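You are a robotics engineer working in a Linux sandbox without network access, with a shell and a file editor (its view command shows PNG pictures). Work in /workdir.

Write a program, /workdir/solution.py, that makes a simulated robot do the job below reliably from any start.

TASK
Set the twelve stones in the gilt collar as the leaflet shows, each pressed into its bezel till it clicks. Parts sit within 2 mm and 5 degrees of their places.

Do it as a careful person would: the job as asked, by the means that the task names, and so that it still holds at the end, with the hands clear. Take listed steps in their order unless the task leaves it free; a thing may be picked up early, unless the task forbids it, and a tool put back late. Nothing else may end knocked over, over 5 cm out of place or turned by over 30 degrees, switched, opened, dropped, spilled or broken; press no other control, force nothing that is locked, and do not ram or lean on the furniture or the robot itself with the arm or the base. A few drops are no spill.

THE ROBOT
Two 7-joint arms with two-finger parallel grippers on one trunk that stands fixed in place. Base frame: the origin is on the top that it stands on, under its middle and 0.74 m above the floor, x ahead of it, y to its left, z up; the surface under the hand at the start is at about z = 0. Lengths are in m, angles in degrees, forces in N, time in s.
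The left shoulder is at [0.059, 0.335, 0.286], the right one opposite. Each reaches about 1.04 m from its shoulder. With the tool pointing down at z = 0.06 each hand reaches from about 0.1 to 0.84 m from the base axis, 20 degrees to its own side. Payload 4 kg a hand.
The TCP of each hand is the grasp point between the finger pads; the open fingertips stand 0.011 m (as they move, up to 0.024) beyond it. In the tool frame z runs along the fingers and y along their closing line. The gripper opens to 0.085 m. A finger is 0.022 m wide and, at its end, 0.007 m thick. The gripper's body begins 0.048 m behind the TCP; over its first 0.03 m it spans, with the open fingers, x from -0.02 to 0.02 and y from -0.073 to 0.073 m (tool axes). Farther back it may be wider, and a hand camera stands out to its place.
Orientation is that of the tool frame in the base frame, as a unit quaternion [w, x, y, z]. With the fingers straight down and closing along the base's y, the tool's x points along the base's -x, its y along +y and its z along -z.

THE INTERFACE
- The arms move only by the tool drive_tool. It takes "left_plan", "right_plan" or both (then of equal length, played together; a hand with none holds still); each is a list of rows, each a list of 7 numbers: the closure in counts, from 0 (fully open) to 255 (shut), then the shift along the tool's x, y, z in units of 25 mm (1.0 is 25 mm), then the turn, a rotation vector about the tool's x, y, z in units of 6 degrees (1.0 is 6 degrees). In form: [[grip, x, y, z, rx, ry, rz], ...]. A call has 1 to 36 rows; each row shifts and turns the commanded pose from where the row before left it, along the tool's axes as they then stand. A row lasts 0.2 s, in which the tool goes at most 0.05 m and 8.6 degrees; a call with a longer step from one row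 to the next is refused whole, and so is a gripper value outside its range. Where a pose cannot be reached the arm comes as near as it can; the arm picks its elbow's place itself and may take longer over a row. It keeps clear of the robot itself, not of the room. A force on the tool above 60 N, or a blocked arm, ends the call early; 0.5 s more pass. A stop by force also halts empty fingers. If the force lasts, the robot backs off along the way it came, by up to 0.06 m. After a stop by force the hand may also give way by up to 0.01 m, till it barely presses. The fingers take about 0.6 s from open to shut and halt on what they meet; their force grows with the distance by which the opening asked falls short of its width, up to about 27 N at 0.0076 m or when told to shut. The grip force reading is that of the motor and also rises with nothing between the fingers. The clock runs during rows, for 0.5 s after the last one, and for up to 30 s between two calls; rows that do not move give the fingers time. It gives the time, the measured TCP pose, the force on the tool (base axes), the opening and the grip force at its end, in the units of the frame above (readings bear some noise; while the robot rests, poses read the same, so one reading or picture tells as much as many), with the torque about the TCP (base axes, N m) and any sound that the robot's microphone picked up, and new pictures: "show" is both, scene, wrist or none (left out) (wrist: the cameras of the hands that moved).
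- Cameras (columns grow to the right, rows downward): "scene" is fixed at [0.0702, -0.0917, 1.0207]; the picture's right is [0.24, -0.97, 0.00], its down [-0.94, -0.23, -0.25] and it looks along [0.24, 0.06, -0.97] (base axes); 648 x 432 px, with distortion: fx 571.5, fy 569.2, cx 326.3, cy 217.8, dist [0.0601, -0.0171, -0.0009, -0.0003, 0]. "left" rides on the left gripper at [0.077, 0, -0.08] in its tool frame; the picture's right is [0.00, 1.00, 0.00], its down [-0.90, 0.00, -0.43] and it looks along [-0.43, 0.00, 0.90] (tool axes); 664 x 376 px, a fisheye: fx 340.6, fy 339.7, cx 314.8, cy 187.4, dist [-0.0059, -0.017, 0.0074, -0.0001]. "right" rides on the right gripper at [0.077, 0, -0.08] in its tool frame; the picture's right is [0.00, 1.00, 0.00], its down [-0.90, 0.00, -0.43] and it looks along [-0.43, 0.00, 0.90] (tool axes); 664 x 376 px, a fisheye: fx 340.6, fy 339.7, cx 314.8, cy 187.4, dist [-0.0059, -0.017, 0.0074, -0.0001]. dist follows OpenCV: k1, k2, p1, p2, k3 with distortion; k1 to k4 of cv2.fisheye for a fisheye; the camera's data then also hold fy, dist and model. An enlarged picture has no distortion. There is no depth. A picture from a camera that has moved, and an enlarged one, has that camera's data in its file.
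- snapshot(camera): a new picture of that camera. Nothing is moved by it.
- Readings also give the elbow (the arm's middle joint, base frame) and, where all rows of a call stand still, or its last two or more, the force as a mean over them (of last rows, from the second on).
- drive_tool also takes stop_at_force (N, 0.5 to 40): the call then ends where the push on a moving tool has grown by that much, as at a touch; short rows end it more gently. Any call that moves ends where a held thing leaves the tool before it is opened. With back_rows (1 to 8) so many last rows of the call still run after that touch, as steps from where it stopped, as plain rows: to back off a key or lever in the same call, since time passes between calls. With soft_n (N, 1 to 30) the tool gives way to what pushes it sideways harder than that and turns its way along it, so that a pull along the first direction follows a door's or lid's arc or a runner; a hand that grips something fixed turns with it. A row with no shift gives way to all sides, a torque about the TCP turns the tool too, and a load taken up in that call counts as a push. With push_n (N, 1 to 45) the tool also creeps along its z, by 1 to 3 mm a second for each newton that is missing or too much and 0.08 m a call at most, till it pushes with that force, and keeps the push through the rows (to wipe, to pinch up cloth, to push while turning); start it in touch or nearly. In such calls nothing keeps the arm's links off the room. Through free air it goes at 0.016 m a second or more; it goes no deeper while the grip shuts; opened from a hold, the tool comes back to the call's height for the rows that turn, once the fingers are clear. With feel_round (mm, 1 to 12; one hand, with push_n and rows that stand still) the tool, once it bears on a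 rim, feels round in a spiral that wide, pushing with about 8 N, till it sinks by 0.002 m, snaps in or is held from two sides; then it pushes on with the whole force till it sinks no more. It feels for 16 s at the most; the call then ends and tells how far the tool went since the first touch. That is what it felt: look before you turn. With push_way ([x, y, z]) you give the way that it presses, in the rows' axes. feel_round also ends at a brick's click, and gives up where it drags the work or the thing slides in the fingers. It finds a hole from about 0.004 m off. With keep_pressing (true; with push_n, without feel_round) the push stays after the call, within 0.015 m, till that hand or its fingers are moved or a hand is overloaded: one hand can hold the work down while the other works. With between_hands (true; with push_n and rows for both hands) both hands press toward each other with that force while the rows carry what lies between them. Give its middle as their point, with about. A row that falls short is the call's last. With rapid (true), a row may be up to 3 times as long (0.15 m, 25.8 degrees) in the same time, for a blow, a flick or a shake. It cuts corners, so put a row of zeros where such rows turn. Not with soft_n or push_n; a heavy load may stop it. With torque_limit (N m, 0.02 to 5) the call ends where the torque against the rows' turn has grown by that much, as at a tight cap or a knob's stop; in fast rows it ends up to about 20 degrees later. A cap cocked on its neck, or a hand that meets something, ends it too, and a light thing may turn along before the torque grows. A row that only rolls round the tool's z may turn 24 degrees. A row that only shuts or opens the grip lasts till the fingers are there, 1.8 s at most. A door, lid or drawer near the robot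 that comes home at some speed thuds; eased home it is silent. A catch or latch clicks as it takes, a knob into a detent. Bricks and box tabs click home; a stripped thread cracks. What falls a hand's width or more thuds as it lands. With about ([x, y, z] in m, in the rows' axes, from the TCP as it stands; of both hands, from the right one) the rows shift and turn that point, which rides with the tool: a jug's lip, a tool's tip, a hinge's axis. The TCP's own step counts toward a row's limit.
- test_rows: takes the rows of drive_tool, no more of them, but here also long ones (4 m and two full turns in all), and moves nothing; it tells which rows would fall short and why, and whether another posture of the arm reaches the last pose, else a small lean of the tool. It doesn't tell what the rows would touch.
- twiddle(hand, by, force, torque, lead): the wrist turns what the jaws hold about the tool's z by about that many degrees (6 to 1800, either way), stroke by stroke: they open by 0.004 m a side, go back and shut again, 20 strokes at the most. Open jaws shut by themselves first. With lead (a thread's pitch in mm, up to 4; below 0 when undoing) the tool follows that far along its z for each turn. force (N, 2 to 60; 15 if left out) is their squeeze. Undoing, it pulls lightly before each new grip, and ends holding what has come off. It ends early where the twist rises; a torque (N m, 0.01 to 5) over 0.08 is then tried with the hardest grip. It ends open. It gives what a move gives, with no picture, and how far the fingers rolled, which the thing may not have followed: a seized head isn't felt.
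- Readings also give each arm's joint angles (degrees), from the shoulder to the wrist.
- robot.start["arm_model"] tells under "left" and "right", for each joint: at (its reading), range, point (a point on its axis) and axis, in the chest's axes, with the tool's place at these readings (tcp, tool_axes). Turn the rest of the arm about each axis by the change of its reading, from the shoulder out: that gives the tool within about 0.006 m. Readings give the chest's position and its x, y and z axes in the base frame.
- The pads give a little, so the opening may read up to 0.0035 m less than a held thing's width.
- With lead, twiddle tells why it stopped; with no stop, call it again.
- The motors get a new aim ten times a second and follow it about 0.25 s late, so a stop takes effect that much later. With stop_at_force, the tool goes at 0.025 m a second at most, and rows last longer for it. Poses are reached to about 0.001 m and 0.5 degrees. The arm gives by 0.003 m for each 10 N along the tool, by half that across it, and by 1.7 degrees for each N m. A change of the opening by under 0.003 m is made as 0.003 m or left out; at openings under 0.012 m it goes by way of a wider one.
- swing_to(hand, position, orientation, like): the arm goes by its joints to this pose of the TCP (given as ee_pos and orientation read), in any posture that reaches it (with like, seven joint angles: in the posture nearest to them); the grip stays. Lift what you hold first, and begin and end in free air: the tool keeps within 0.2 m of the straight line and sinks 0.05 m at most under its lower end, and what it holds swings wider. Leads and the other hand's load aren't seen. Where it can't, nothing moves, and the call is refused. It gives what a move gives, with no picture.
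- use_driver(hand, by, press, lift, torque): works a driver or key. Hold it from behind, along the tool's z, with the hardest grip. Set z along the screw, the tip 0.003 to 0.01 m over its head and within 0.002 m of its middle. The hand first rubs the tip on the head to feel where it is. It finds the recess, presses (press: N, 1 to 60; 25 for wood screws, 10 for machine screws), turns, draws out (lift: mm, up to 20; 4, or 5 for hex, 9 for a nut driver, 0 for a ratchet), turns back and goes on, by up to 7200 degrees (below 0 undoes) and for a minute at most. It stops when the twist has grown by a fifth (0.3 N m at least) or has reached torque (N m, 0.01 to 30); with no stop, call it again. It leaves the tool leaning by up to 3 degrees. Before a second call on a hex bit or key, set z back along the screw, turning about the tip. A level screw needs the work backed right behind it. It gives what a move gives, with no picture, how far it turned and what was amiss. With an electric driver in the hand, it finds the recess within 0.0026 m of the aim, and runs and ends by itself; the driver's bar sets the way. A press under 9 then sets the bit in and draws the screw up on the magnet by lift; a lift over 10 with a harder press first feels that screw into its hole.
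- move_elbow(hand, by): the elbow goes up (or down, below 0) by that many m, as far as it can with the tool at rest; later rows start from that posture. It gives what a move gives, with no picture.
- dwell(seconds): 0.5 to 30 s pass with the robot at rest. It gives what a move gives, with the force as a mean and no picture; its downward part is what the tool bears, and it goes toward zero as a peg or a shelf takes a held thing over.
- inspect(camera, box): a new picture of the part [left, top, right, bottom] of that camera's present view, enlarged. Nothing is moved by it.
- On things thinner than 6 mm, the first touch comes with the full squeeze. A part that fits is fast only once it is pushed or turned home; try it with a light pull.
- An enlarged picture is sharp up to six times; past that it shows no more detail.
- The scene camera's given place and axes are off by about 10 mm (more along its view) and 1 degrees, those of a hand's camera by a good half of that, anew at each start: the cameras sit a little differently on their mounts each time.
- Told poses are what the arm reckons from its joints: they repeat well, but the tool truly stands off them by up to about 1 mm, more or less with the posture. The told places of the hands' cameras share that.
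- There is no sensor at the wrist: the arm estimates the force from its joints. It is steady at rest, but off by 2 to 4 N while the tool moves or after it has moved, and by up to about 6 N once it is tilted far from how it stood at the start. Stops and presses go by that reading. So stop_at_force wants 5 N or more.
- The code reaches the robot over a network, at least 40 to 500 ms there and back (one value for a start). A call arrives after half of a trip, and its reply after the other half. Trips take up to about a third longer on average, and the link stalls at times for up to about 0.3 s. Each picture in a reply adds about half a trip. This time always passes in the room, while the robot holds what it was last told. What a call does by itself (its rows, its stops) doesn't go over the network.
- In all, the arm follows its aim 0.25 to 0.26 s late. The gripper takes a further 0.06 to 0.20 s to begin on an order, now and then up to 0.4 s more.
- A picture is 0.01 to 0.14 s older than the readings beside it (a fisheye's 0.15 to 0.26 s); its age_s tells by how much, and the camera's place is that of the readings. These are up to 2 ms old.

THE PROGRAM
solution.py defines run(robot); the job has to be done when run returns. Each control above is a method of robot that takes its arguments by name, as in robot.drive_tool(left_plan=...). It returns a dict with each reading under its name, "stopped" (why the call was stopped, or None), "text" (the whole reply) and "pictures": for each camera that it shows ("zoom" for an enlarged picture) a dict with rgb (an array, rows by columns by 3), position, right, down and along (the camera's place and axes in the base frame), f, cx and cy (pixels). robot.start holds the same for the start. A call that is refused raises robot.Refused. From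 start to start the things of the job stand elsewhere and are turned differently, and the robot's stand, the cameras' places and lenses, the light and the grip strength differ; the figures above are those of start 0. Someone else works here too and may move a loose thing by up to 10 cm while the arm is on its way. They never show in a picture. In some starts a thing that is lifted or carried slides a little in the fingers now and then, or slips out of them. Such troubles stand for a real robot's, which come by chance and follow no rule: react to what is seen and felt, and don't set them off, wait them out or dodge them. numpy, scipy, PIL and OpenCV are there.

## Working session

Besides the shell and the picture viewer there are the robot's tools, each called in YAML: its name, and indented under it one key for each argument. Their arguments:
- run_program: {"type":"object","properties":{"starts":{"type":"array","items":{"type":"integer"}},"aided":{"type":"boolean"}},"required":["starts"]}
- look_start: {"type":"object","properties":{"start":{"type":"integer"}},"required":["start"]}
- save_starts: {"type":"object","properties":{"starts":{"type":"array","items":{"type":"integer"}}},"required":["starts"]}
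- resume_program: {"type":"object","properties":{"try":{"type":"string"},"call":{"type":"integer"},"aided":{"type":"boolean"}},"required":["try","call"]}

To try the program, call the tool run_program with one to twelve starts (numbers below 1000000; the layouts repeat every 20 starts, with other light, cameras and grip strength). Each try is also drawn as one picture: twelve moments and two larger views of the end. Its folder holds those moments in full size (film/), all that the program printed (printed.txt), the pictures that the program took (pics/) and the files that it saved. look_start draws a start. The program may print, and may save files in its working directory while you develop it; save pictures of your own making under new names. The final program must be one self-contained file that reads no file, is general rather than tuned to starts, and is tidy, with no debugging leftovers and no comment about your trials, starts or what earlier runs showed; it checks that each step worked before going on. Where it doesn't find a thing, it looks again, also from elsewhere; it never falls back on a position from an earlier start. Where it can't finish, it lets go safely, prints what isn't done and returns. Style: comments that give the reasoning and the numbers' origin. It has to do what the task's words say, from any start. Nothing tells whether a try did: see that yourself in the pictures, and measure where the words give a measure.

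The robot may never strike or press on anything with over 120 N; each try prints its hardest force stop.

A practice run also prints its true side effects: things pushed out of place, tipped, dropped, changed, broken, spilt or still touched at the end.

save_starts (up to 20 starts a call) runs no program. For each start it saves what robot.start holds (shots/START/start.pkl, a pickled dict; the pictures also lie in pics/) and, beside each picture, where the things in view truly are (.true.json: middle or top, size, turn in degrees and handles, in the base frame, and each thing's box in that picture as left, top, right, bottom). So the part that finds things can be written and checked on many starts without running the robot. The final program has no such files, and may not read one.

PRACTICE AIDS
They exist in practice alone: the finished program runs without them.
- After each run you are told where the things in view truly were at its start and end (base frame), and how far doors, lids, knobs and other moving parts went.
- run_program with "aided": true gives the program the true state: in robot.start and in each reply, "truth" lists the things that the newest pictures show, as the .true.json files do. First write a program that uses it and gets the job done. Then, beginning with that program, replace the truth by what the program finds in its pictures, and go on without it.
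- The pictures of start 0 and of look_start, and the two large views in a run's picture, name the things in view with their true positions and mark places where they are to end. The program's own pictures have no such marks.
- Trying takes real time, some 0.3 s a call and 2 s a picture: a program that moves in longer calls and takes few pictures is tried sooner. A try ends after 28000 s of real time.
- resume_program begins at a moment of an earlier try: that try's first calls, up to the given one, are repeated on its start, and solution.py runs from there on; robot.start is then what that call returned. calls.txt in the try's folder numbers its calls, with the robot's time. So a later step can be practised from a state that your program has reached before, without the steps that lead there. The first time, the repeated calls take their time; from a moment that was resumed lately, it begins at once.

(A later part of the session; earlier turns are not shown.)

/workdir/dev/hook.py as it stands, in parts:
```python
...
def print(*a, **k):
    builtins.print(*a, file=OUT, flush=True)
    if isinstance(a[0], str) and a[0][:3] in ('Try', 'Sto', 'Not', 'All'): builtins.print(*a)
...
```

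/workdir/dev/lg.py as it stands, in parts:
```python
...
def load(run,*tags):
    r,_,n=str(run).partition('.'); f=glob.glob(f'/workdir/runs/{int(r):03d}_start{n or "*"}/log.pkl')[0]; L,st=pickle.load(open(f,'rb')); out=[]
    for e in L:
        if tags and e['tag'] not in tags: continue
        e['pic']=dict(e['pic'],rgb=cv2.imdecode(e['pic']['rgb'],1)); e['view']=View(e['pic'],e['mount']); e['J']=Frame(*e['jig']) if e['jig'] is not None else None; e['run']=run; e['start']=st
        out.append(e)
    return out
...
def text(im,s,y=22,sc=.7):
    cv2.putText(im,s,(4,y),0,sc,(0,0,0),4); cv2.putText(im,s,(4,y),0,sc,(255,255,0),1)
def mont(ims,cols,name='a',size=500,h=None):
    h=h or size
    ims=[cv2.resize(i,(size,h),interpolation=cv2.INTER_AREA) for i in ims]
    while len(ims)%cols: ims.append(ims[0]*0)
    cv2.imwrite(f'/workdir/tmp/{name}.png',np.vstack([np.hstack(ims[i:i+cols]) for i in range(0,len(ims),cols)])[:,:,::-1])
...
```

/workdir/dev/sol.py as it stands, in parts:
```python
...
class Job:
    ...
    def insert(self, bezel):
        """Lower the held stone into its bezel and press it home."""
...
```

View /workdir/runs/020_start111/film.png

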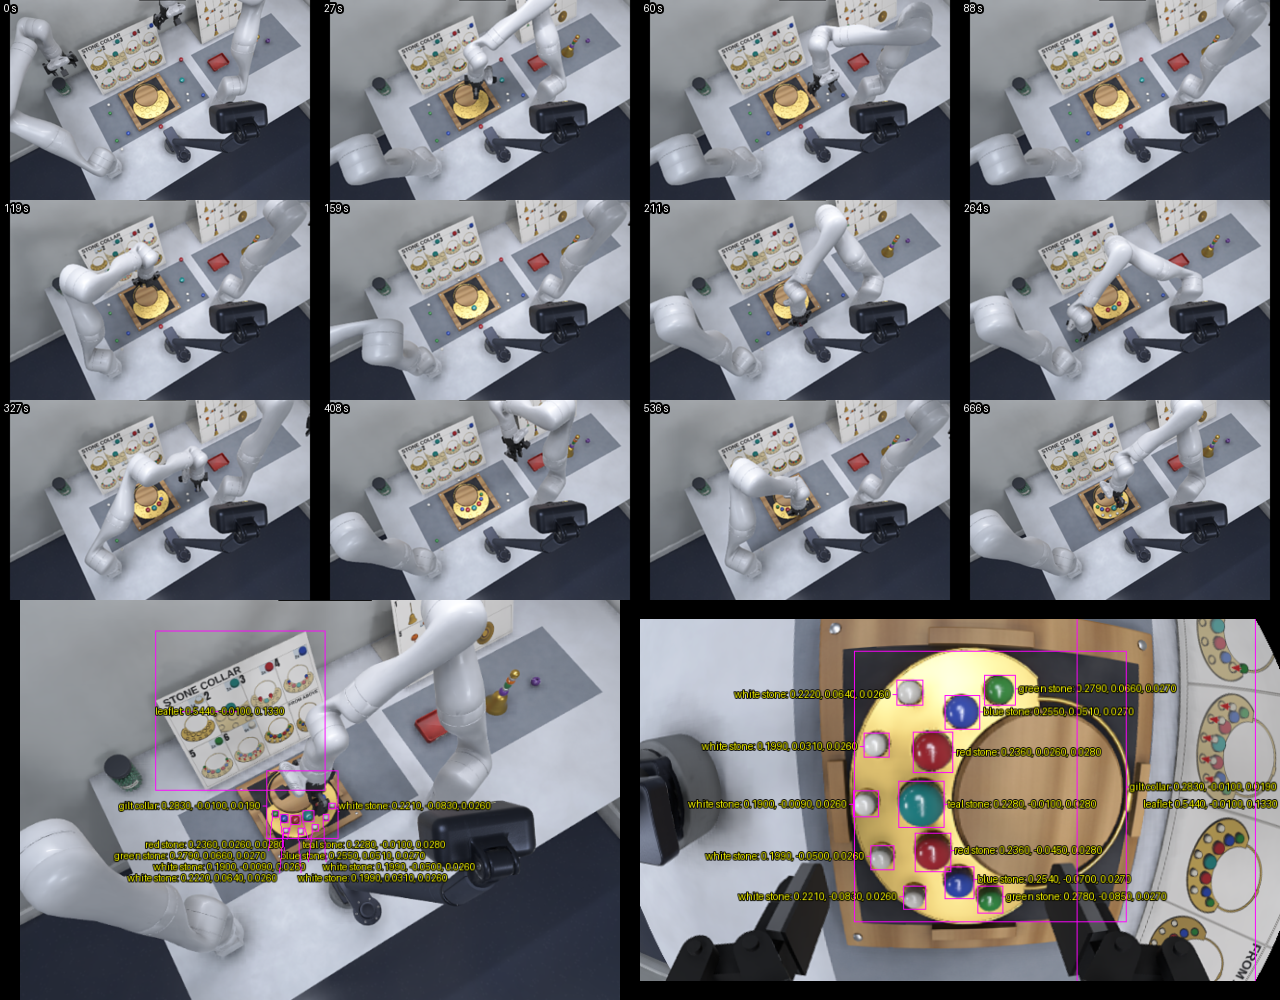

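run_program:
  starts: [110,112,113,115,116,117,118,119,4720,58314,90403,777001]
  aided: false

```text
start 110: the program ran to its end; ended at 486 s after 298 calls; force stops 0; side effects: none; picture: runs/021_start110/film.png
truly, at the start (base frame, m): teal stone middle [0.13, -0.032, 0.009], turned -141.0 degrees; red stone middle [0.177, -0.154, 0.009], turned -108.0 degrees; blue stone middle [0.358, 0.329, 0.008], turned -89.0 degrees; green stone middle [0.171, 0.112, 0.008], turned -2.0 degrees; red stone middle [0.36, -0.211, 0.009], turned -130.0 degrees; blue stone middle [0.344, -0.151, 0.008], turned 12.0 degrees; green stone middle [0.26, 0.262, 0.008], turned -61.0 degrees; white stone middle [0.444, 0.382, 0.007], turned -106.0 degrees; white stone middle [0.305, 0.208, 0.007], turned 176.0 degrees; white stone middle [0.17, 0.147, 0.007], turned 78.0 degrees; white stone middle [0.371, -0.267, 0.007], turned 129.0 degrees; white stone middle [0.083, 0.149, 0.007], turned 161.0 degrees; leaflet middle [0.572, 0.106, 0.133], turned -87.0 degrees; gilt collar middle [0.333, 0.04, 0.019], turned -90.0 degrees; green bead stock jar middle [0.63, 0.42, 0.054], turned -94.0 degrees
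truly, at the end (base frame, m): teal stone middle [0.279, 0.041, 0.028], turned -157.0 degrees; red stone middle [0.287, 0.076, 0.028], turned -48.0 degrees; blue stone middle [0.306, 0.101, 0.027], turned 167.0 degrees; green stone middle [0.328, -0.035, 0.027], turned -107.0 degrees; red stone middle [0.286, 0.005, 0.028], turned -11.0 degrees; blue stone middle [0.304, -0.02, 0.027], turned -17.0 degrees; green stone middle [0.33, 0.116, 0.027], turned 14.0 degrees; white stone middle [0.273, 0.114, 0.026], turned 149.0 degrees; white stone middle [0.25, 0.081, 0.026], turned 146.0 degrees; white stone middle [0.241, 0.041, 0.026], turned -117.0 degrees; white stone middle [0.271, -0.032, 0.026], turned 160.0 degrees; white stone middle [0.249, 0.001, 0.026], turned 116.0 degrees; gilt collar middle [0.334, 0.04, 0.019], turned -91.0 degrees; leaflet middle [0.572, 0.106, 0.133], turned -87.0 degrees
All twelve stones are set.

start 112: the program ran to its end; ended at 558 s after 336 calls; force stops 0; side effects: none; picture: runs/021_start112/film.png
truly, at the start (base frame, m): teal stone middle [0.474, -0.272, 0.009], turned 125.0 degrees; red stone middle [0.192, -0.172, 0.009], turned -169.0 degrees; blue stone middle [0.215, 0.232, 0.008], turned -26.0 degrees; green stone middle [0.383, 0.314, 0.008], turned -45.0 degrees; red stone middle [0.35, -0.153, 0.009], turned 23.0 degrees; blue stone middle [0.233, -0.116, 0.008], turned -68.0 degrees; green stone middle [0.394, 0.24, 0.008], turned 120.0 degrees; white stone middle [0.454, 0.29, 0.007], turned -31.0 degrees; white stone middle [0.171, 0.339, 0.007], turned -119.0 degrees; white stone middle [0.254, -0.225, 0.007], turned 16.0 degrees; white stone middle [0.177, 0.083, 0.007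], turned 12.0 degrees; white stone middle [0.27, 0.218, 0.007], turned -170.0 degrees; green bead stock jar middle [0.63, 0.42, 0.054], turned -94.0 degrees; leaflet middle [0.588, 0.059, 0.133], turned -87.0 degrees; gilt collar middle [0.333, 0.04, 0.019], turned -90.0 degrees; scrap tray middle [0.34, -0.44, 0.012], turned -90.0 degrees
truly, at the end (base frame, m): teal stone middle [0.279, 0.041, 0.028], turned -175.0 degrees; red stone middle [0.287, 0.077, 0.028], turned -94.0 degrees; blue stone middle [0.306, 0.102, 0.027], turned -55.0 degrees; green stone middle [0.33, 0.116, 0.027], turned -150.0 degrees; red stone middle [0.286, 0.006, 0.028], turned 113.0 degrees; blue stone middle [0.304, -0.02, 0.027], turned 172.0 degrees; green stone middle [0.328, -0.035, 0.027], turned 45.0 degrees; white stone middle [0.241, 0.042, 0.026], turned 118.0 degrees; white stone middle [0.273, 0.115, 0.026], turned -119.0 degrees; white stone middle [0.271, -0.032, 0.026], turned 17.0 degrees; white stone middle [0.249, 0.002, 0.026], turned -18.0 degrees; white stone middle [0.25, 0.082, 0.026], turned -110.0 degrees; gilt collar middle [0.334, 0.041, 0.019], turned -91.0 degrees; leaflet middle [0.588, 0.059, 0.133], turned -87.0 degrees
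All twelve stones are set.

start 113: the program ran to its end; ended at 528 s after 313 calls; force stops 0; side effects: none; picture: runs/021_start113/film.png
truly, at the start (base frame, m): teal stone middle [0.402, -0.358, 0.009], turned -86.0 degrees; red stone middle [0.417, -0.192, 0.009], turned 20.0 degrees; blue stone middle [0.496, 0.205, 0.008], turned 94.0 degrees; green stone middle [0.366, 0.263, 0.008], turned 149.0 degrees; red stone middle [0.476, -0.207, 0.009], turned 116.0 degrees; blue stone middle [0.408, -0.245, 0.008], turned -140.0 degrees; green stone middle [0.229, -0.002, 0.008], turned 99.0 degrees; white stone middle [0.405, 0.329, 0.007], turned 51.0 degrees; white stone middle [0.307, 0.244, 0.007], turned 19.0 degrees; white stone middle [0.136, -0.217, 0.007], turned 12.0 degrees; white stone middle [0.278, -0.213, 0.007], turned 39.0 degrees; white stone middle [0.233, 0.054, 0.007], turned 159.0 degrees; gilt collar middle [0.383, -0.01, 0.019], turned -90.0 degrees; leaflet middle [0.634, -0.066, 0.133], turned -92.0 degrees; scrap tray middle [0.39, -0.49, 0.012], turned -90.0 degrees; brass finial middle [0.36, -0.69, 0.158], turned -90.0 degrees
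truly, at the end (base frame, m): teal stone middle [0.328, -0.01, 0.028], turned -41.0 degrees; red stone middle [0.335, -0.046, 0.028], turned 125.0 degrees; blue stone middle [0.354, 0.051, 0.027], turned 50.0 degrees; green stone middle [0.378, 0.065, 0.027], turned 29.0 degrees; red stone middle [0.335, 0.025, 0.028], turned 71.0 degrees; blue stone middle [0.354, -0.071, 0.027], turned -51.0 degrees; green stone middle [0.378, -0.086, 0.027], turned 54.0 degrees; white stone middle [0.29, -0.01, 0.026], turned 36.0 degrees; white stone middle [0.321, 0.063, 0.026], turned -11.0 degrees; white stone middle [0.298, -0.05, 0.026], turned 41.0 degrees; white stone middle [0.321, -0.083, 0.026], turned 23.0 degrees; white stone middle [0.298, 0.03, 0.026], turned 173.0 degrees; gilt collar middle [0.383, -0.01, 0.019], turned -90.0 degrees; leaflet middle [0.634, -0.066, 0.133], turned -92.0 degrees
Trying again: the blue stone is not between the fingers.
All twelve stones are set.

start 115: the program ran to its end; ended at 624 s after 330 calls; force stops 0; side effects: none; picture: runs/021_start115/film.png
truly, at the start (base frame, m): teal stone middle [0.365, -0.244, 0.009], turned 43.0 degrees; red stone middle [0.289, -0.294, 0.009], turned -120.0 degrees; blue stone middle [0.131, 0.025, 0.008], turned 31.0 degrees; green stone middle [0.174, 0.066, 0.008], turned 170.0 degrees; red stone middle [0.412, -0.314, 0.009], turned 107.0 degrees; blue stone middle [0.064, -0.067, 0.008], turned -74.0 degrees; green stone middle [0.321, 0.21, 0.008], turned 172.0 degrees; white stone middle [0.222, -0.206, 0.007], turned -171.0 degrees; white stone middle [0.162, -0.046, 0.007], turned 145.0 degrees; white stone middle [0.254, -0.408, 0.007], turned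 -99.0 degrees; white stone middle [0.111, -0.187, 0.007], turned -127.0 degrees; white stone middle [0.238, 0.095, 0.007], turned 57.0 degrees; gilt collar middle [0.333, -0.06, 0.019], turned -90.0 degrees; leaflet middle [0.587, -0.107, 0.133], turned -88.0 degrees; scrap tray middle [0.34, -0.54, 0.012], turned -90.0 degrees; brass finial middle [0.31, -0.74, 0.158], turned -90.0 degrees
truly, at the end (base frame, m): teal stone middle [0.277, -0.061, 0.028], turned 73.0 degrees; red stone middle [0.284, -0.025, 0.028], turned -44.0 degrees; blue stone middle [0.304, -0.121, 0.027], turned -118.0 degrees; green stone middle [0.326, 0.015, 0.027], turned -130.0 degrees; red stone middle [0.285, -0.096, 0.028], turned 48.0 degrees; blue stone middle [0.303, 0.0, 0.027], turned 32.0 degrees; green stone middle [0.328, -0.136, 0.027], turned 97.0 degrees; white stone middle [0.271, -0.134, 0.026], turned -156.0 degrees; white stone middle [0.239, -0.061, 0.026], turned 56.0 degrees; white stone middle [0.27, 0.012, 0.026], turned 5.0 degrees; white stone middle [0.248, -0.101, 0.026], turned -112.0 degrees; white stone middle [0.247, -0.021, 0.026], turned -3.0 degrees; gilt collar middle [0.332, -0.06, 0.019], turned -89.0 degrees; leaflet middle [0.587, -0.107, 0.133], turned -88.0 degrees; brass finial middle [0.31, -0.74, 0.158], turned -90.0 degrees; silver fluted bead middle [0.31, -0.74, 0.141], turned -90.0 degrees
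All twelve stones are set.

start 116: the program ran to its end; ended at 529 s after 326 calls; force stops 0; side effects: none; picture: runs/021_start116/film.png
truly, at the start (base frame, m): teal stone middle [0.143, -0.172, 0.009], turned -132.0 degrees; red stone middle [0.414, -0.197, 0.009], turned 169.0 degrees; blue stone middle [0.348, 0.264, 0.008], turned -120.0 degrees; green stone middle [0.215, 0.135, 0.008], turned 112.0 degrees; red stone middle [0.478, -0.336, 0.009], turned -69.0 degrees; blue stone middle [0.475, -0.223, 0.008], turned -52.0 degrees; green stone middle [0.339, 0.198, 0.008], turned -100.0 degrees; white stone middle [0.167, 0.272, 0.007], turned 92.0 degrees; white stone middle [0.476, 0.234, 0.007], turned -164.0 degrees; white stone middle [0.372, -0.28, 0.007], turned 59.0 degrees; white stone middle [0.358, -0.181, 0.007], turned 127.0 degrees; white stone middle [0.32, 0.346, 0.007], turned -145.0 degrees; leaflet middle [0.638, 0.019, 0.133], turned -90.0 degrees; gilt collar middle [0.383, -0.01, 0.019], turned -90.0 degrees; green bead stock jar middle [0.68, 0.37, 0.054], turned -94.0 degrees
truly, at the end (base frame, m): teal stone middle [0.328, -0.011, 0.028], turned -102.0 degrees; red stone middle [0.336, -0.046, 0.028], turned 94.0 degrees; blue stone middle [0.354, 0.05, 0.027], turned -149.0 degrees; green stone middle [0.379, -0.086, 0.027], turned 36.0 degrees; red stone middle [0.335, 0.025, 0.028], turned 51.0 degrees; blue stone middle [0.355, -0.071, 0.027], turned 23.0 degrees; green stone middle [0.378, 0.065, 0.027], turned -25.0 degrees; white stone middle [0.298, 0.029, 0.026], turned 123.0 degrees; white stone middle [0.29, -0.011, 0.026], turned 151.0 degrees; white stone middle [0.299,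 -0.051, 0.026], turned 148.0 degrees; white stone middle [0.322, -0.084, 0.026], turned 157.0 degrees; white stone middle [0.321, 0.062, 0.026], turned -130.0 degrees; gilt collar middle [0.384, -0.01, 0.019], turned -89.0 degrees; leaflet middle [0.638, 0.019, 0.133], turned -90.0 degrees
All twelve stones are set.

start 117: the program ran to its end; ended at 686 s after 363 calls; force stops 0; side effects: none; picture: runs/021_start117/film.png
truly, at the start (base frame, m): teal stone middle [0.26, -0.171, 0.009], turned 7.0 degrees; red stone middle [0.118, 0.2, 0.009], turned 9.0 degrees; blue stone middle [0.173, 0.224, 0.008], turned -26.0 degrees; green stone middle [0.277, 0.249, 0.008], turned 157.0 degrees; red stone middle [0.093, -0.108, 0.009], turned 76.0 degrees; blue stone middle [0.14, -0.134, 0.008], turned -31.0 degrees; green stone middle [0.271, 0.299, 0.008], turned 170.0 degrees; white stone middle [0.103, 0.245, 0.007], turned 160.0 degrees; white stone middle [0.249, 0.42, 0.007], turned 48.0 degrees; white stone middle [0.113, -0.238, 0.007], turned -105.0 degrees; white stone middle [0.119, -0.067, 0.007], turned -165.0 degrees; white stone middle [0.391, 0.219, 0.007], turned 48.0 degrees; leaflet middle [0.534, 0.034, 0.133], turned -89.0 degrees; green bead stock jar middle [0.58, 0.42, 0.054], turned -94.0 degrees; gilt collar middle [0.283, 0.04, 0.019], turned -90.0 degrees; scrap tray middle [0.29, -0.44, 0.012], turned -90.0 degrees
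truly, at the end (base frame, m): teal stone middle [0.227, 0.038, 0.028], turned 53.0 degrees; red stone middle [0.234, 0.074, 0.028], turned 55.0 degrees; blue stone middle [0.254, -0.022, 0.027], turned -102.0 degrees; green stone middle [0.279, -0.036, 0.027], turned 176.0 degrees; red stone middle [0.235, 0.003, 0.028], turned -12.0 degrees; blue stone middle [0.252, 0.1, 0.027], turned 33.0 degrees; green stone middle [0.276, 0.115, 0.027], turned -131.0 degrees; white stone middle [0.189, 0.038, 0.026], turned 174.0 degrees; white stone middle [0.197, 0.078, 0.026], turned 108.0 degrees; white stone middle [0.219, 0.111, 0.026], turned -60.0 degrees; white stone middle [0.198, -0.002, 0.026], turned 135.0 degrees; white stone middle [0.222, -0.035, 0.026], turned 78.0 degrees; gilt collar middle [0.282, 0.039, 0.019], turned -89.0 degrees; leaflet middle [0.534, 0.034, 0.133], turned -89.0 degrees; orange faceted bead middle [0.26, -0.64, 0.128], turned -90.0 degrees
All twelve stones are set.

start 118: the program ran to its end; ended at 547 s after 328 calls; force stops 0; side effects: none; picture: runs/021_start118/film.png
truly, at the start (base frame, m): teal stone middle [0.364, -0.105, 0.009], turned -131.0 degrees; red stone middle [0.512, -0.233, 0.009], turned -42.0 degrees; blue stone middle [0.459, 0.309, 0.008], turned -53.0 degrees; green stone middle [0.142, 0.138, 0.008], turned -37.0 degrees; red stone middle [0.14, -0.032, 0.009], turned 127.0 degrees; blue stone middle [0.452, -0.185, 0.008], turned 17.0 degrees; green stone middle [0.212, 0.266, 0.008], turned 9.0 degrees; white stone middle [0.139, 0.298, 0.007], turned 130.0 degrees; white stone middle [0.164, 0.367, 0.007], turned 48.0 degrees; white stone middle [0.537, -0.175,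 0.007], turned 146.0 degrees; white stone middle [0.438, -0.134, 0.007], turned -67.0 degrees; white stone middle [0.48, 0.261, 0.007], turned -6.0 degrees; leaflet middle [0.638, 0.11, 0.133], turned -87.0 degrees; gilt collar middle [0.383, 0.09, 0.019], turned -90.0 degrees; green bead stock jar middle [0.68, 0.47, 0.054], turned -94.0 degrees
truly, at the end (base frame, m): teal stone middle [0.328, 0.09, 0.028], turned -100.0 degrees; red stone middle [0.336, 0.054, 0.028], turned 48.0 degrees; blue stone middle [0.353, 0.151, 0.027], turned -23.0 degrees; green stone middle [0.376, 0.166, 0.027], turned 22.0 degrees; red stone middle [0.334, 0.125, 0.028], turned -21.0 degrees; blue stone middle [0.355, 0.029, 0.027], turned 92.0 degrees; green stone middle [0.379, 0.015, 0.027], turned 13.0 degrees; white stone middle [0.32, 0.163, 0.026], turned 85.0 degrees; white stone middle [0.298, 0.129, 0.026], turned 18.0 degrees; white stone middle [0.322, 0.016, 0.026], turned -139.0 degrees; white stone middle [0.299, 0.049, 0.026], turned -7.0 degrees; white stone middle [0.29, 0.089, 0.026], turned -126.0 degrees; gilt collar middle [0.383, 0.091, 0.019], turned -89.0 degrees; leaflet middle [0.638, 0.11, 0.133], turned -87.0 degrees; brass finial middle [0.36, -0.59, 0.158], turned -90.0 degrees; silver fluted bead middle [0.36, -0.59, 0.141], turned -90.0 degrees
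All twelve stones are set.

start 119: the program ran to its end; ended at 484 s after 302 calls; force stops 0; side effects: none; picture: runs/021_start119/film.png
truly, at the start (base frame, m): teal stone middle [0.202, -0.228, 0.009], turned -126.0 degrees; red stone middle [0.179, -0.039, 0.009], turned 174.0 degrees; blue stone middle [0.544, 0.243, 0.008], turned -6.0 degrees; green stone middle [0.309, -0.203, 0.008], turned -175.0 degrees; red stone middle [0.22, -0.362, 0.009], turned 122.0 degrees; blue stone middle [0.374, -0.198, 0.008], turned 115.0 degrees; green stone middle [0.431, 0.233, 0.008], turned 48.0 degrees; white stone middle [0.23, -0.179, 0.007], turned 160.0 degrees; white stone middle [0.342, 0.199, 0.007], turned -160.0 degrees; white stone middle [0.21, -0.076, 0.007], turned 87.0 degrees; white stone middle [0.202, 0.098, 0.007], turned -65.0 degrees; white stone middle [0.364, 0.236, 0.007], turned 147.0 degrees; scrap tray middle [0.39, -0.49, 0.012], turned -90.0 degrees; gilt collar middle [0.383, -0.01, 0.019], turned -90.0 degrees; leaflet middle [0.642, -0.028, 0.133], turned -93.0 degrees; brass finial middle [0.36, -0.69, 0.158], turned -90.0 degrees
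truly, at the end (base frame, m): teal stone middle [0.327, -0.012, 0.028], turned -80.0 degrees; red stone middle [0.333, 0.024, 0.028], turned -65.0 degrees; blue stone middle [0.351, 0.05, 0.027], turned 9.0 degrees; green stone middle [0.375, 0.065, 0.027], turned -111.0 degrees; red stone middle [0.336, -0.047, 0.028], turned 95.0 degrees; blue stone middle [0.355, -0.072, 0.027], turned 86.0 degrees; green stone middle [0.38, -0.086, 0.027], turned -56.0 degrees; white stone middle [0.323, -0.085, 0.026], turned -170.0 degrees; white stone middle [0.318, 0.061, 0.026], turned 154.0 degrees; white stone middle [0.297, 0.027, 0.026], turned 118.0 degrees; white stone middle [0.289, -0.013, 0.026], turned -35.0 degrees; white stone middle [0.299, -0.053, 0.026], turned 72.0 degrees; gilt collar middle [0.382, -0.01, 0.019], turned -88.0 degrees; leaflet middle [0.642, -0.028, 0.133], turned -93.0 degrees; brass finial middle [0.36, -0.69, 0.158], turned -90.0 degrees; silver fluted bead middle [0.36, -0.69, 0.141], turned -90.0 degrees
All twelve stones are set.

start 4720: the program ran to its end; ended at 582 s after 325 calls; force stops 0; side effects: none; picture: runs/021_start4720/film.png
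truly, at the start (base frame, m): teal stone middle [0.297, -0.332, 0.009], turned -15.0 degrees; red stone middle [0.476, -0.336, 0.009], turned -23.0 degrees; blue stone middle [0.169, 0.156, 0.008], turned 24.0 degrees; green stone middle [0.323, 0.287, 0.008], turned 3.0 degrees; red stone middle [0.185, -0.155, 0.009], turned 129.0 degrees; blue stone middle [0.373, -0.195, 0.008], turned 179.0 degrees; green stone middle [0.305, 0.164, 0.008], turned -36.0 degrees; white stone middle [0.24, 0.247, 0.007], turned 58.0 degrees; white stone middle [0.498, 0.165, 0.007], turned -138.0 degrees; white stone middle [0.328, -0.184, 0.007], turned -151.0 degrees; white stone middle [0.177, -0.291, 0.007], turned 1.0 degrees; white stone middle [0.471, 0.119, 0.007], turned -5.0 degrees; leaflet middle [0.598, -0.094, 0.133], turned -91.0 degrees; gilt collar middle [0.333, -0.01, 0.019], turned -90.0 degrees; green bead stock jar middle [0.63, 0.37, 0.054], turned -94.0 degrees
truly, at the end (base frame, m): teal stone middle [0.277, -0.011, 0.028], turned 31.0 degrees; red stone middle [0.284, 0.024, 0.028], turned 173.0 degrees; blue stone middle [0.302, 0.05, 0.027], turned -35.0 degrees; green stone middle [0.326, 0.065, 0.027], turned 64.0 degrees; red stone middle [0.285, -0.047, 0.028], turned 40.0 degrees; blue stone middle [0.305, -0.072, 0.027], turned -105.0 degrees; green stone middle [0.329, -0.086, 0.027], turned -95.0 degrees; white stone middle [0.249, -0.052, 0.026], turned 44.0 degrees; white stone middle [0.239, -0.012, 0.026], turned -79.0 degrees; white stone middle [0.272, -0.085, 0.026], turned -120.0 degrees; white stone middle [0.269, 0.062, 0.026], turned 1.0 degrees; white stone middle [0.247, 0.028, 0.026], turned -20.0 degrees; gilt collar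 middle [0.333, -0.01, 0.019], turned -89.0 degrees; brass finial middle [0.31, -0.69, 0.158], turned -90.0 degrees; orange faceted bead middle [0.31, -0.69, 0.128], turned -90.0 degrees; leaflet middle [0.598, -0.094, 0.133], turned -91.0 degrees
All twelve stones are set.

start 58314: the program ran to its end; ended at 590 s after 337 calls; force stops 0; side effects: none; picture: runs/021_start58314/film.png
truly, at the start (base frame, m): teal stone middle [0.197, -0.218, 0.009], turned -59.0 degrees; red stone middle [0.017, -0.085, 0.009], turned -53.0 degrees; blue stone middle [0.423, 0.163, 0.008], turned 171.0 degrees; green stone middle [0.226, 0.222, 0.008], turned 32.0 degrees; blue stone middle [0.065, 0.039, 0.008], turned -31.0 degrees; green stone middle [0.171, 0.231, 0.008], turned 169.0 degrees; white stone middle [0.364, 0.223, 0.007], turned 90.0 degrees; white stone middle [0.46, 0.075, 0.007], turned -32.0 degrees; white stone middle [0.273, -0.183, 0.007], turned -27.0 degrees; white stone middle [0.356, -0.101, 0.007], turned 164.0 degrees; white stone middle [0.294, 0.311, 0.007], turned -75.0 degrees; leaflet middle [0.444, -0.19, 0.133], turned -134.0 degrees; gilt collar middle [0.264, 0.005, 0.019], turned -135.0 degrees; green bead stock jar middle [0.742, 0.063, 0.054], turned -140.0 degrees
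truly, at the end (base frame, m): teal stone middle [0.225, 0.044, 0.028], turned -73.0 degrees; red stone middle [0.255, 0.064, 0.028], turned 123.0 degrees; blue stone middle [0.201, -0.018, 0.027], turned -175.0 degrees; green stone middle [0.313, 0.063, 0.027], turned 91.0 degrees; red stone middle [0.205, 0.014, 0.028], turned -166.0 degrees; blue stone middle [0.286, 0.069, 0.027], turned -108.0 degrees; green stone middle [0.208, -0.045, 0.027], turned 94.0 degrees; white stone middle [0.197, 0.071, 0.026], turned 0.0 degrees; white stone middle [0.176, 0.036, 0.026], turned 58.0 degrees; white stone middle [0.271, 0.101, 0.026], turned -42.0 degrees; white stone middle [0.231, 0.093, 0.026], turned -166.0 degrees; white stone middle [0.169, -0.004, 0.026], turned -45.0 degrees; gilt collar middle [0.264, 0.006, 0.019], turned -134.0 degrees; leaflet middle [0.444, -0.19, 0.133], turned -134.0 degrees; leaflet middle [-0.033, -0.66, 0.133], turned -135.0 degrees; brass finial middle [-0.233, -0.46, 0.158], turned -135.0 degrees
Trying again: the teal stone is no longer where it was.
Trying again: the teal stone is no longer where it was.
Trying again: the white stone is no longer where it was.
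All twelve stones are set.

start 90403: the program ran to its end; ended at 612 s after 323 calls; force stops 0; side effects: none; picture: runs/021_start90403/film.png
truly, at the start (base frame, m): teal stone middle [0.419, -0.294, 0.009], turned -50.0 degrees; red stone middle [0.439, -0.238, 0.009], turned 143.0 degrees; blue stone middle [0.448, 0.195, 0.008], turned 176.0 degrees; green stone middle [0.301, 0.119, 0.008], turned -67.0 degrees; red stone middle [0.239, -0.292, 0.009], turned -165.0 degrees; blue stone middle [0.475, -0.167, 0.008], turned 148.0 degrees; green stone middle [0.257, 0.257, 0.008], turned 143.0 degrees; white stone middle [0.178, -0.169, 0.007], turned -171.0 degrees; white stone middle [0.114, -0.047, 0.007], turned -157.0 degrees; white stone middle [0.366, -0.287, 0.007], turned -81.0 degrees; white stone middle [0.159, -0.269, 0.007], turned -80.0 degrees; white stone middle [0.15, 0.091, 0.007], turned -160.0 degrees; leaflet middle [0.594, -0.06, 0.133], turned -90.0 degrees; green bead stock jar middle [0.63, 0.32, 0.054], turned -94.0 degrees; gilt collar middle [0.333, -0.06, 0.019], turned -90.0 degrees; scrap tray middle [0.34, -0.54, 0.012], turned -90.0 degrees
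truly, at the end (base frame, m): teal stone middle [0.279, -0.059, 0.028], turned -6.0 degrees; red stone middle [0.286, -0.095, 0.028], turned 158.0 degrees; blue stone middle [0.305, 0.001, 0.027], turned -109.0 degrees; green stone middle [0.328, -0.135, 0.027], turned -142.0 degrees; red stone middle [0.287, -0.024, 0.028], turned -91.0 degrees; blue stone middle [0.304, -0.12, 0.027], turned 102.0 degrees; green stone middle [0.33, 0.016, 0.027], turned -157.0 degrees; white stone middle [0.25, -0.019, 0.026], turned -171.0 degrees; white stone middle [0.241, -0.059, 0.026], turned -172.0 degrees; white stone middle [0.249, -0.099, 0.026], turned -6.0 degrees; white stone middle [0.273, 0.014, 0.026], turned -35.0 degrees; white stone middle [0.271, -0.132, 0.026], turned 140.0 degrees; gilt collar middle [0.334, -0.06, 0.019], turned -91.0 degrees; brass finial middle [0.31, -0.74, 0.158], turned -90.0 degrees; leaflet middle [0.594, -0.06, 0.133], turned -90.0 degrees; orange faceted bead middle [0.31, -0.74, 0.128], turned -90.0 degrees
All twelve stones are set.

start 777001: the program ran to its end; ended at 601 s after 341 calls; force stops 0; side effects: none; picture: runs/021_start777001/film.png
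truly, at the start (base frame, m): teal stone middle [0.44, -0.212, 0.009], turned 34.0 degrees; red stone middle [0.181, -0.234, 0.009], turned 122.0 degrees; blue stone middle [0.297, 0.172, 0.008], turned -98.0 degrees; green stone middle [0.263, -0.18, 0.008], turned -105.0 degrees; red stone middle [0.116, -0.129, 0.009], turned -37.0 degrees; blue stone middle [0.07, -0.068, 0.008], turned 47.0 degrees; green stone middle [0.104, 0.129, 0.008], turned 113.0 degrees; white stone middle [0.286, 0.26, 0.007], turned -166.0 degrees; white stone middle [0.154, 0.271, 0.007], turned -18.0 degrees; white stone middle [0.279, -0.286, 0.007], turned 105.0 degrees; white stone middle [0.317, -0.271, 0.007], turned 26.0 degrees; white stone middle [0.411, 0.282, 0.007], turned 44.0 degrees; leaflet middle [0.55, 0.063, 0.133], turned -91.0 degrees; gilt collar middle [0.283, -0.01, 0.019], turned -90.0 degrees; brass finial middle [0.26, -0.69, 0.158], turned -90.0 degrees; silver fluted bead middle [0.26, -0.69, 0.141], turned -90.0 degrees
truly, at the end (base frame, m): teal stone middle [0.229, -0.009, 0.028], turned 79.0 degrees; red stone middle [0.236, -0.044, 0.028], turned 77.0 degrees; blue stone middle [0.255, -0.07, 0.027], turned 157.0 degrees; green stone middle [0.278, -0.085, 0.027], turned 180.0 degrees; red stone middle [0.237, 0.027, 0.028], turned -98.0 degrees; blue stone middle [0.256, 0.052, 0.027], turned 17.0 degrees; green stone middle [0.28, 0.066, 0.027], turned 98.0 degrees; white stone middle [0.222, -0.082, 0.026], turned -91.0 degrees; white stone middle [0.223, 0.065, 0.026], turned -49.0 degrees; white stone middle [0.2, 0.031, 0.026], turned 135.0 degrees; white stone middle [0.191, -0.008, 0.026], turned 11.0 degrees; white stone middle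 [0.199, -0.049, 0.026], turned 103.0 degrees; gilt collar middle [0.284, -0.009, 0.019], turned -91.0 degrees; leaflet middle [0.55, 0.063, 0.133], turned -91.0 degrees
All twelve stones are set.
```

```bash
cd /workdir; cmp solution.py dev/sol.py && echo same; d=runs/021_start113; ls $d; ls $d/pics | grep png | tr '\n' ' '; echo; head -5 $d/calls.txt | cut -c1-300; echo; grep -ciE "thud|left the tool|leaves" runs/02[01]_start*/calls.txt | grep -v ":0"; d=runs/021_start58314; ls $d/pics | grep png | tr '\n' ' '
```

```text
same
calls.txt
film
film.png
pics
printed.txt
solution.py
000_left.png 000_right.png 000_scene.png 011_zoom.png 015_zoom.png 019_zoom.png 022_zoom.png 026_right.png 031_zoom.png 035_zoom.png 039_zoom.png 043_zoom.png 048_zoom.png 059_zoom.png 073_zoom.png 083_zoom.png 098_zoom.png 107_zoom.png 121_zoom.png 130_zoom.png 144_zoom.png 155_zoom.png 164_zoom.png 167_zoom.png 170_zoom.png 173_zoom.png 177_zoom.png 180_zoom.png 190_zoom.png 202_zoom.png 211_zoom.png 223_zoom.png 231_zoom.png 243_zoom.png 252_zoom.png 264_zoom.png 272_zoom.png 284_zoom.png 293_zoom.png 304_zoom.png 313_zoom.png 331_zoom.png 340_zoom.png 353_zoom.png 356_zoom.png 
1 2.5 s drive_tool
2 4.2 s drive_tool
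3 4.9 s test_rows
4 10.9 s drive_tool
5 11.7 s drive_tool

000_left.png 000_right.png 000_scene.png 006_right.png 007_left.png 008_scene.png 017_zoom.png 021_zoom.png 024_zoom.png 028_zoom.png 032_left.png 037_zoom.png 041_zoom.png 045_zoom.png 049_zoom.png 054_zoom.png 061_zoom.png 067_zoom.png 077_zoom.png 092_zoom.png 101_zoom.png 114_zoom.png 124_zoom.png 136_zoom.png 146_zoom.png 165_zoom.png 168_zoom.png 171_zoom.png 176_zoom.png 180_zoom.png 197_zoom.png 205_zoom.png 217_zoom.png 226_zoom.png 238_zoom.png 248_zoom.png 259_zoom.png 265_zoom.png 274_zoom.png 286_zoom.png 295_zoom.png 307_zoom.png 315_zoom.png 328_zoom.png 337_zoom.png 356_zoom.png 365_zoom.png 376_zoom.png 379_zoom.png 382_zoom.png 
```

```bash
cd /workdir; cat > tmp/m1.py <<'EOF'
import sys; sys.path.insert(0,'/workdir/dev')
from lg import *
ims=[]
for d,ns in (('021_start113',(144,155,164,167,170,173,177,180)),('021_start58314',(54,61,67,77,238,248,259,265))):
    for n in ns:
        im=cv2.imread(f'/workdir/runs/{d}/pics/{n:03d}_zoom.png')[:,:,::-1].copy(); text(im,f'{d[9:]} #{n}',40,1.2); ims.append(im)
mont(ims,4,size=380)
EOF
python3 tmp/m1.py; sed -n 135,155p runs/021_start113/calls.txt
```

```text
135 246.3 s inspect
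136 247.2 s test_rows
137 250.0 s drive_tool
138 250.2 s inspect
139 251.0 s test_rows
140 253.8 s drive_tool
141 254.0 s inspect
142 254.9 s test_rows
143 257.3 s drive_tool
144 257.5 s inspect
145 258.6 s test_rows
146 261.9 s drive_tool
147 262.0 s inspect
148 263.3 s test_rows
149 265.3 s drive_tool
150 265.4 s inspect
151 270.1 s drive_tool
152 271.3 s test_rows
153 273.4 s drive_tool
154 276.0 s drive_tool
155 277.0 s drive_tool
```

View /workdir/tmp/a.png

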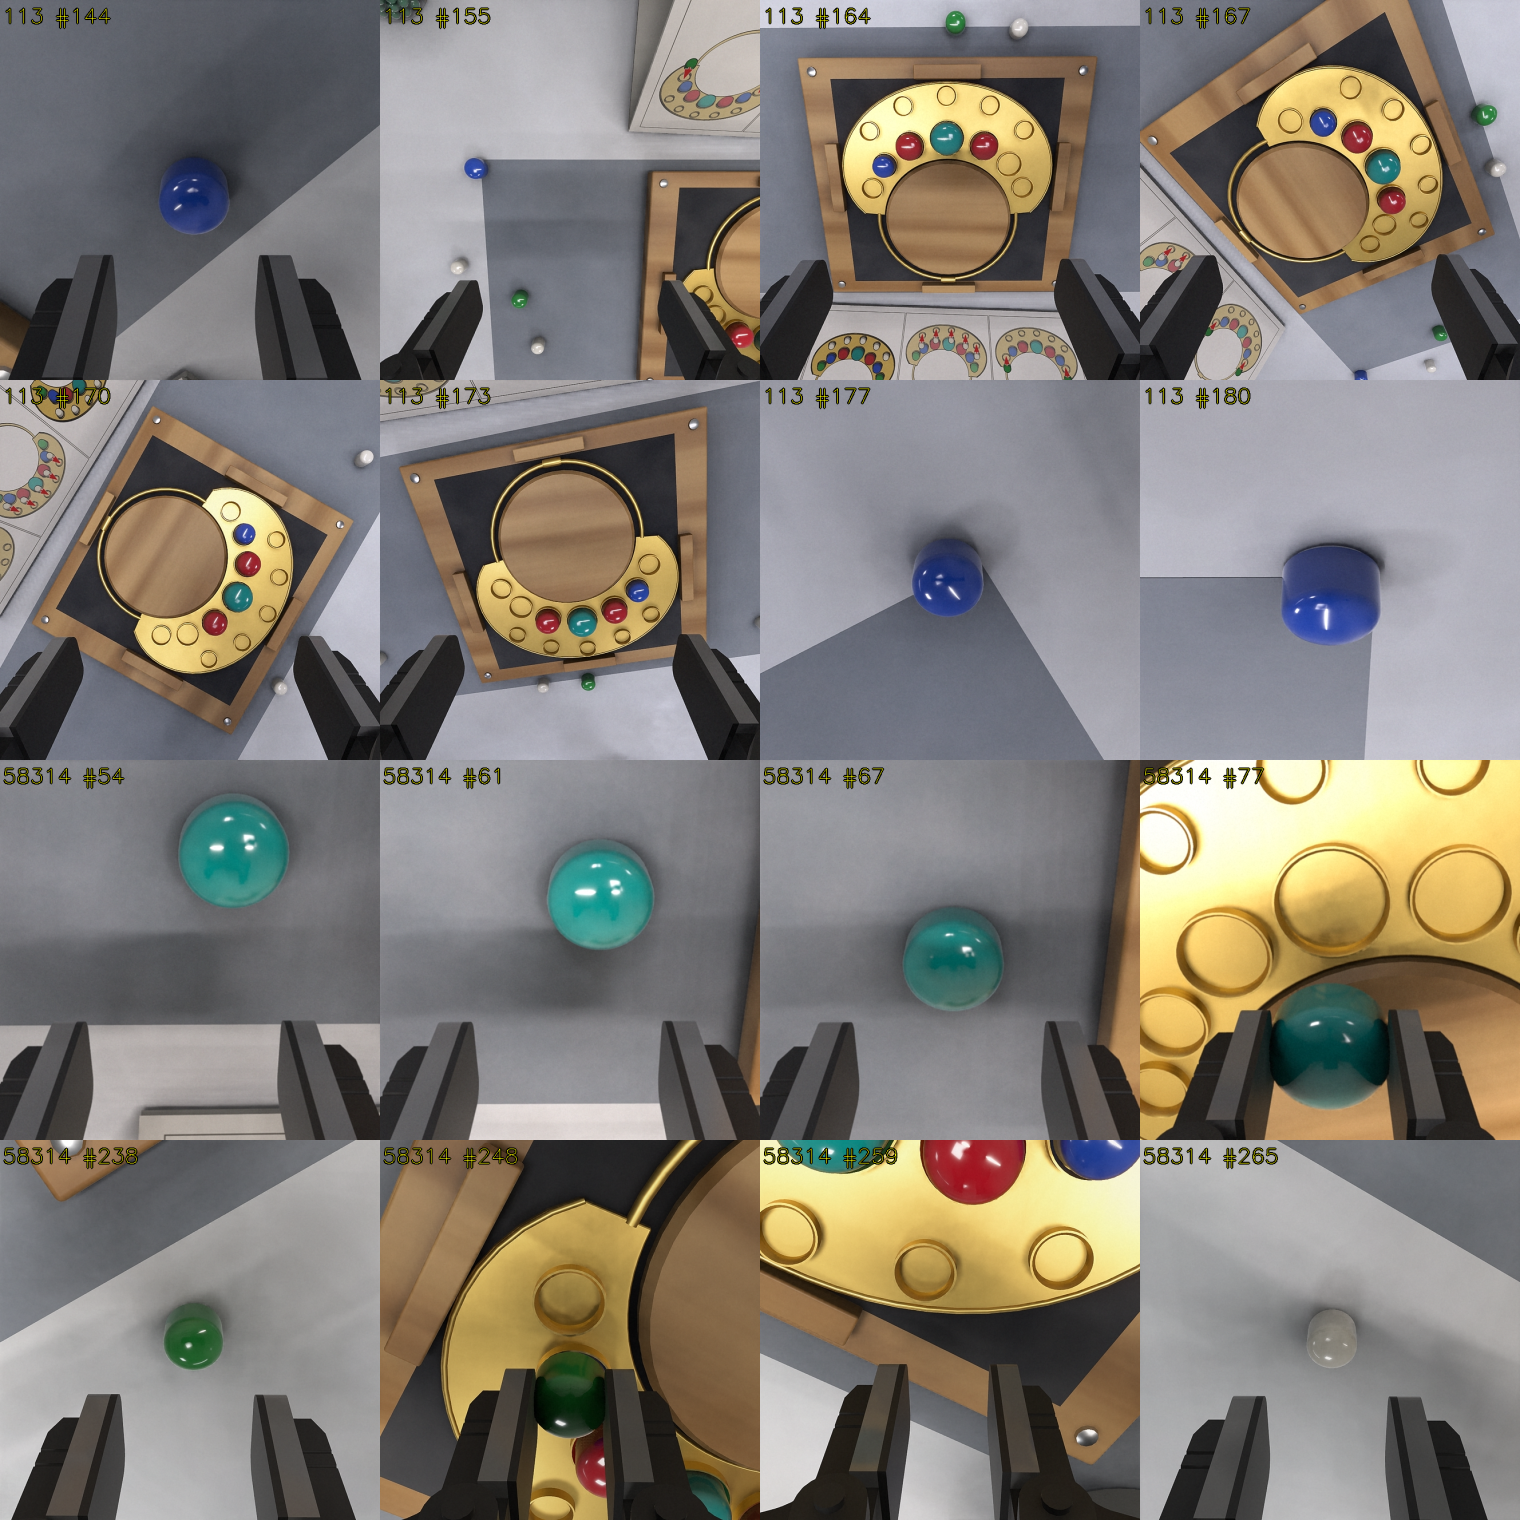

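```bash
cd /workdir; sed -n 116,136p runs/021_start113/calls.txt; cat runs/021_start113/printed.txt; grep -l Trying runs/02[01]_start*/printed.txt; python3 - <<'EOF'
import json
for n in (144,155,177):
    j=json.load(open(f'/workdir/runs/021_start113/pics/{n:03d}_zoom.json')); print(n,j.get('position'))
EOF
grep -nE "#.*(start [0-9]|trial|earlier run|layout)" solution.py; grep -c "open(\|pickle\|truth" solution.py
```

```text
116 207.4 s test_rows
117 209.9 s drive_tool
118 210.0 s inspect
119 211.3 s test_rows
120 212.5 s drive_tool
121 215.1 s drive_tool
122 216.3 s drive_tool
123 217.3 s drive_tool
124 218.6 s drive_tool
125 220.0 s drive_tool
126 220.4 s test_rows
127 225.6 s drive_tool
128 225.7 s inspect
129 233.1 s swing_to
130 236.4 s swing_to
131 237.2 s drive_tool
132 238.0 s drive_tool
133 239.2 s test_rows
134 246.2 s drive_tool
135 246.3 s inspect
136 247.2 s test_rows
Trying again: the blue stone is not between the fingers.
All twelve stones are set.
runs/020_start102/printed.txt
runs/020_start104/printed.txt
runs/021_start113/printed.txt
runs/021_start58314/printed.txt
144 [0.4406, 0.2592, 0.1551]
155 [0.4957, 0.2043, 0.2607]
177 [0.5516, 0.3725, 0.17]
0
```

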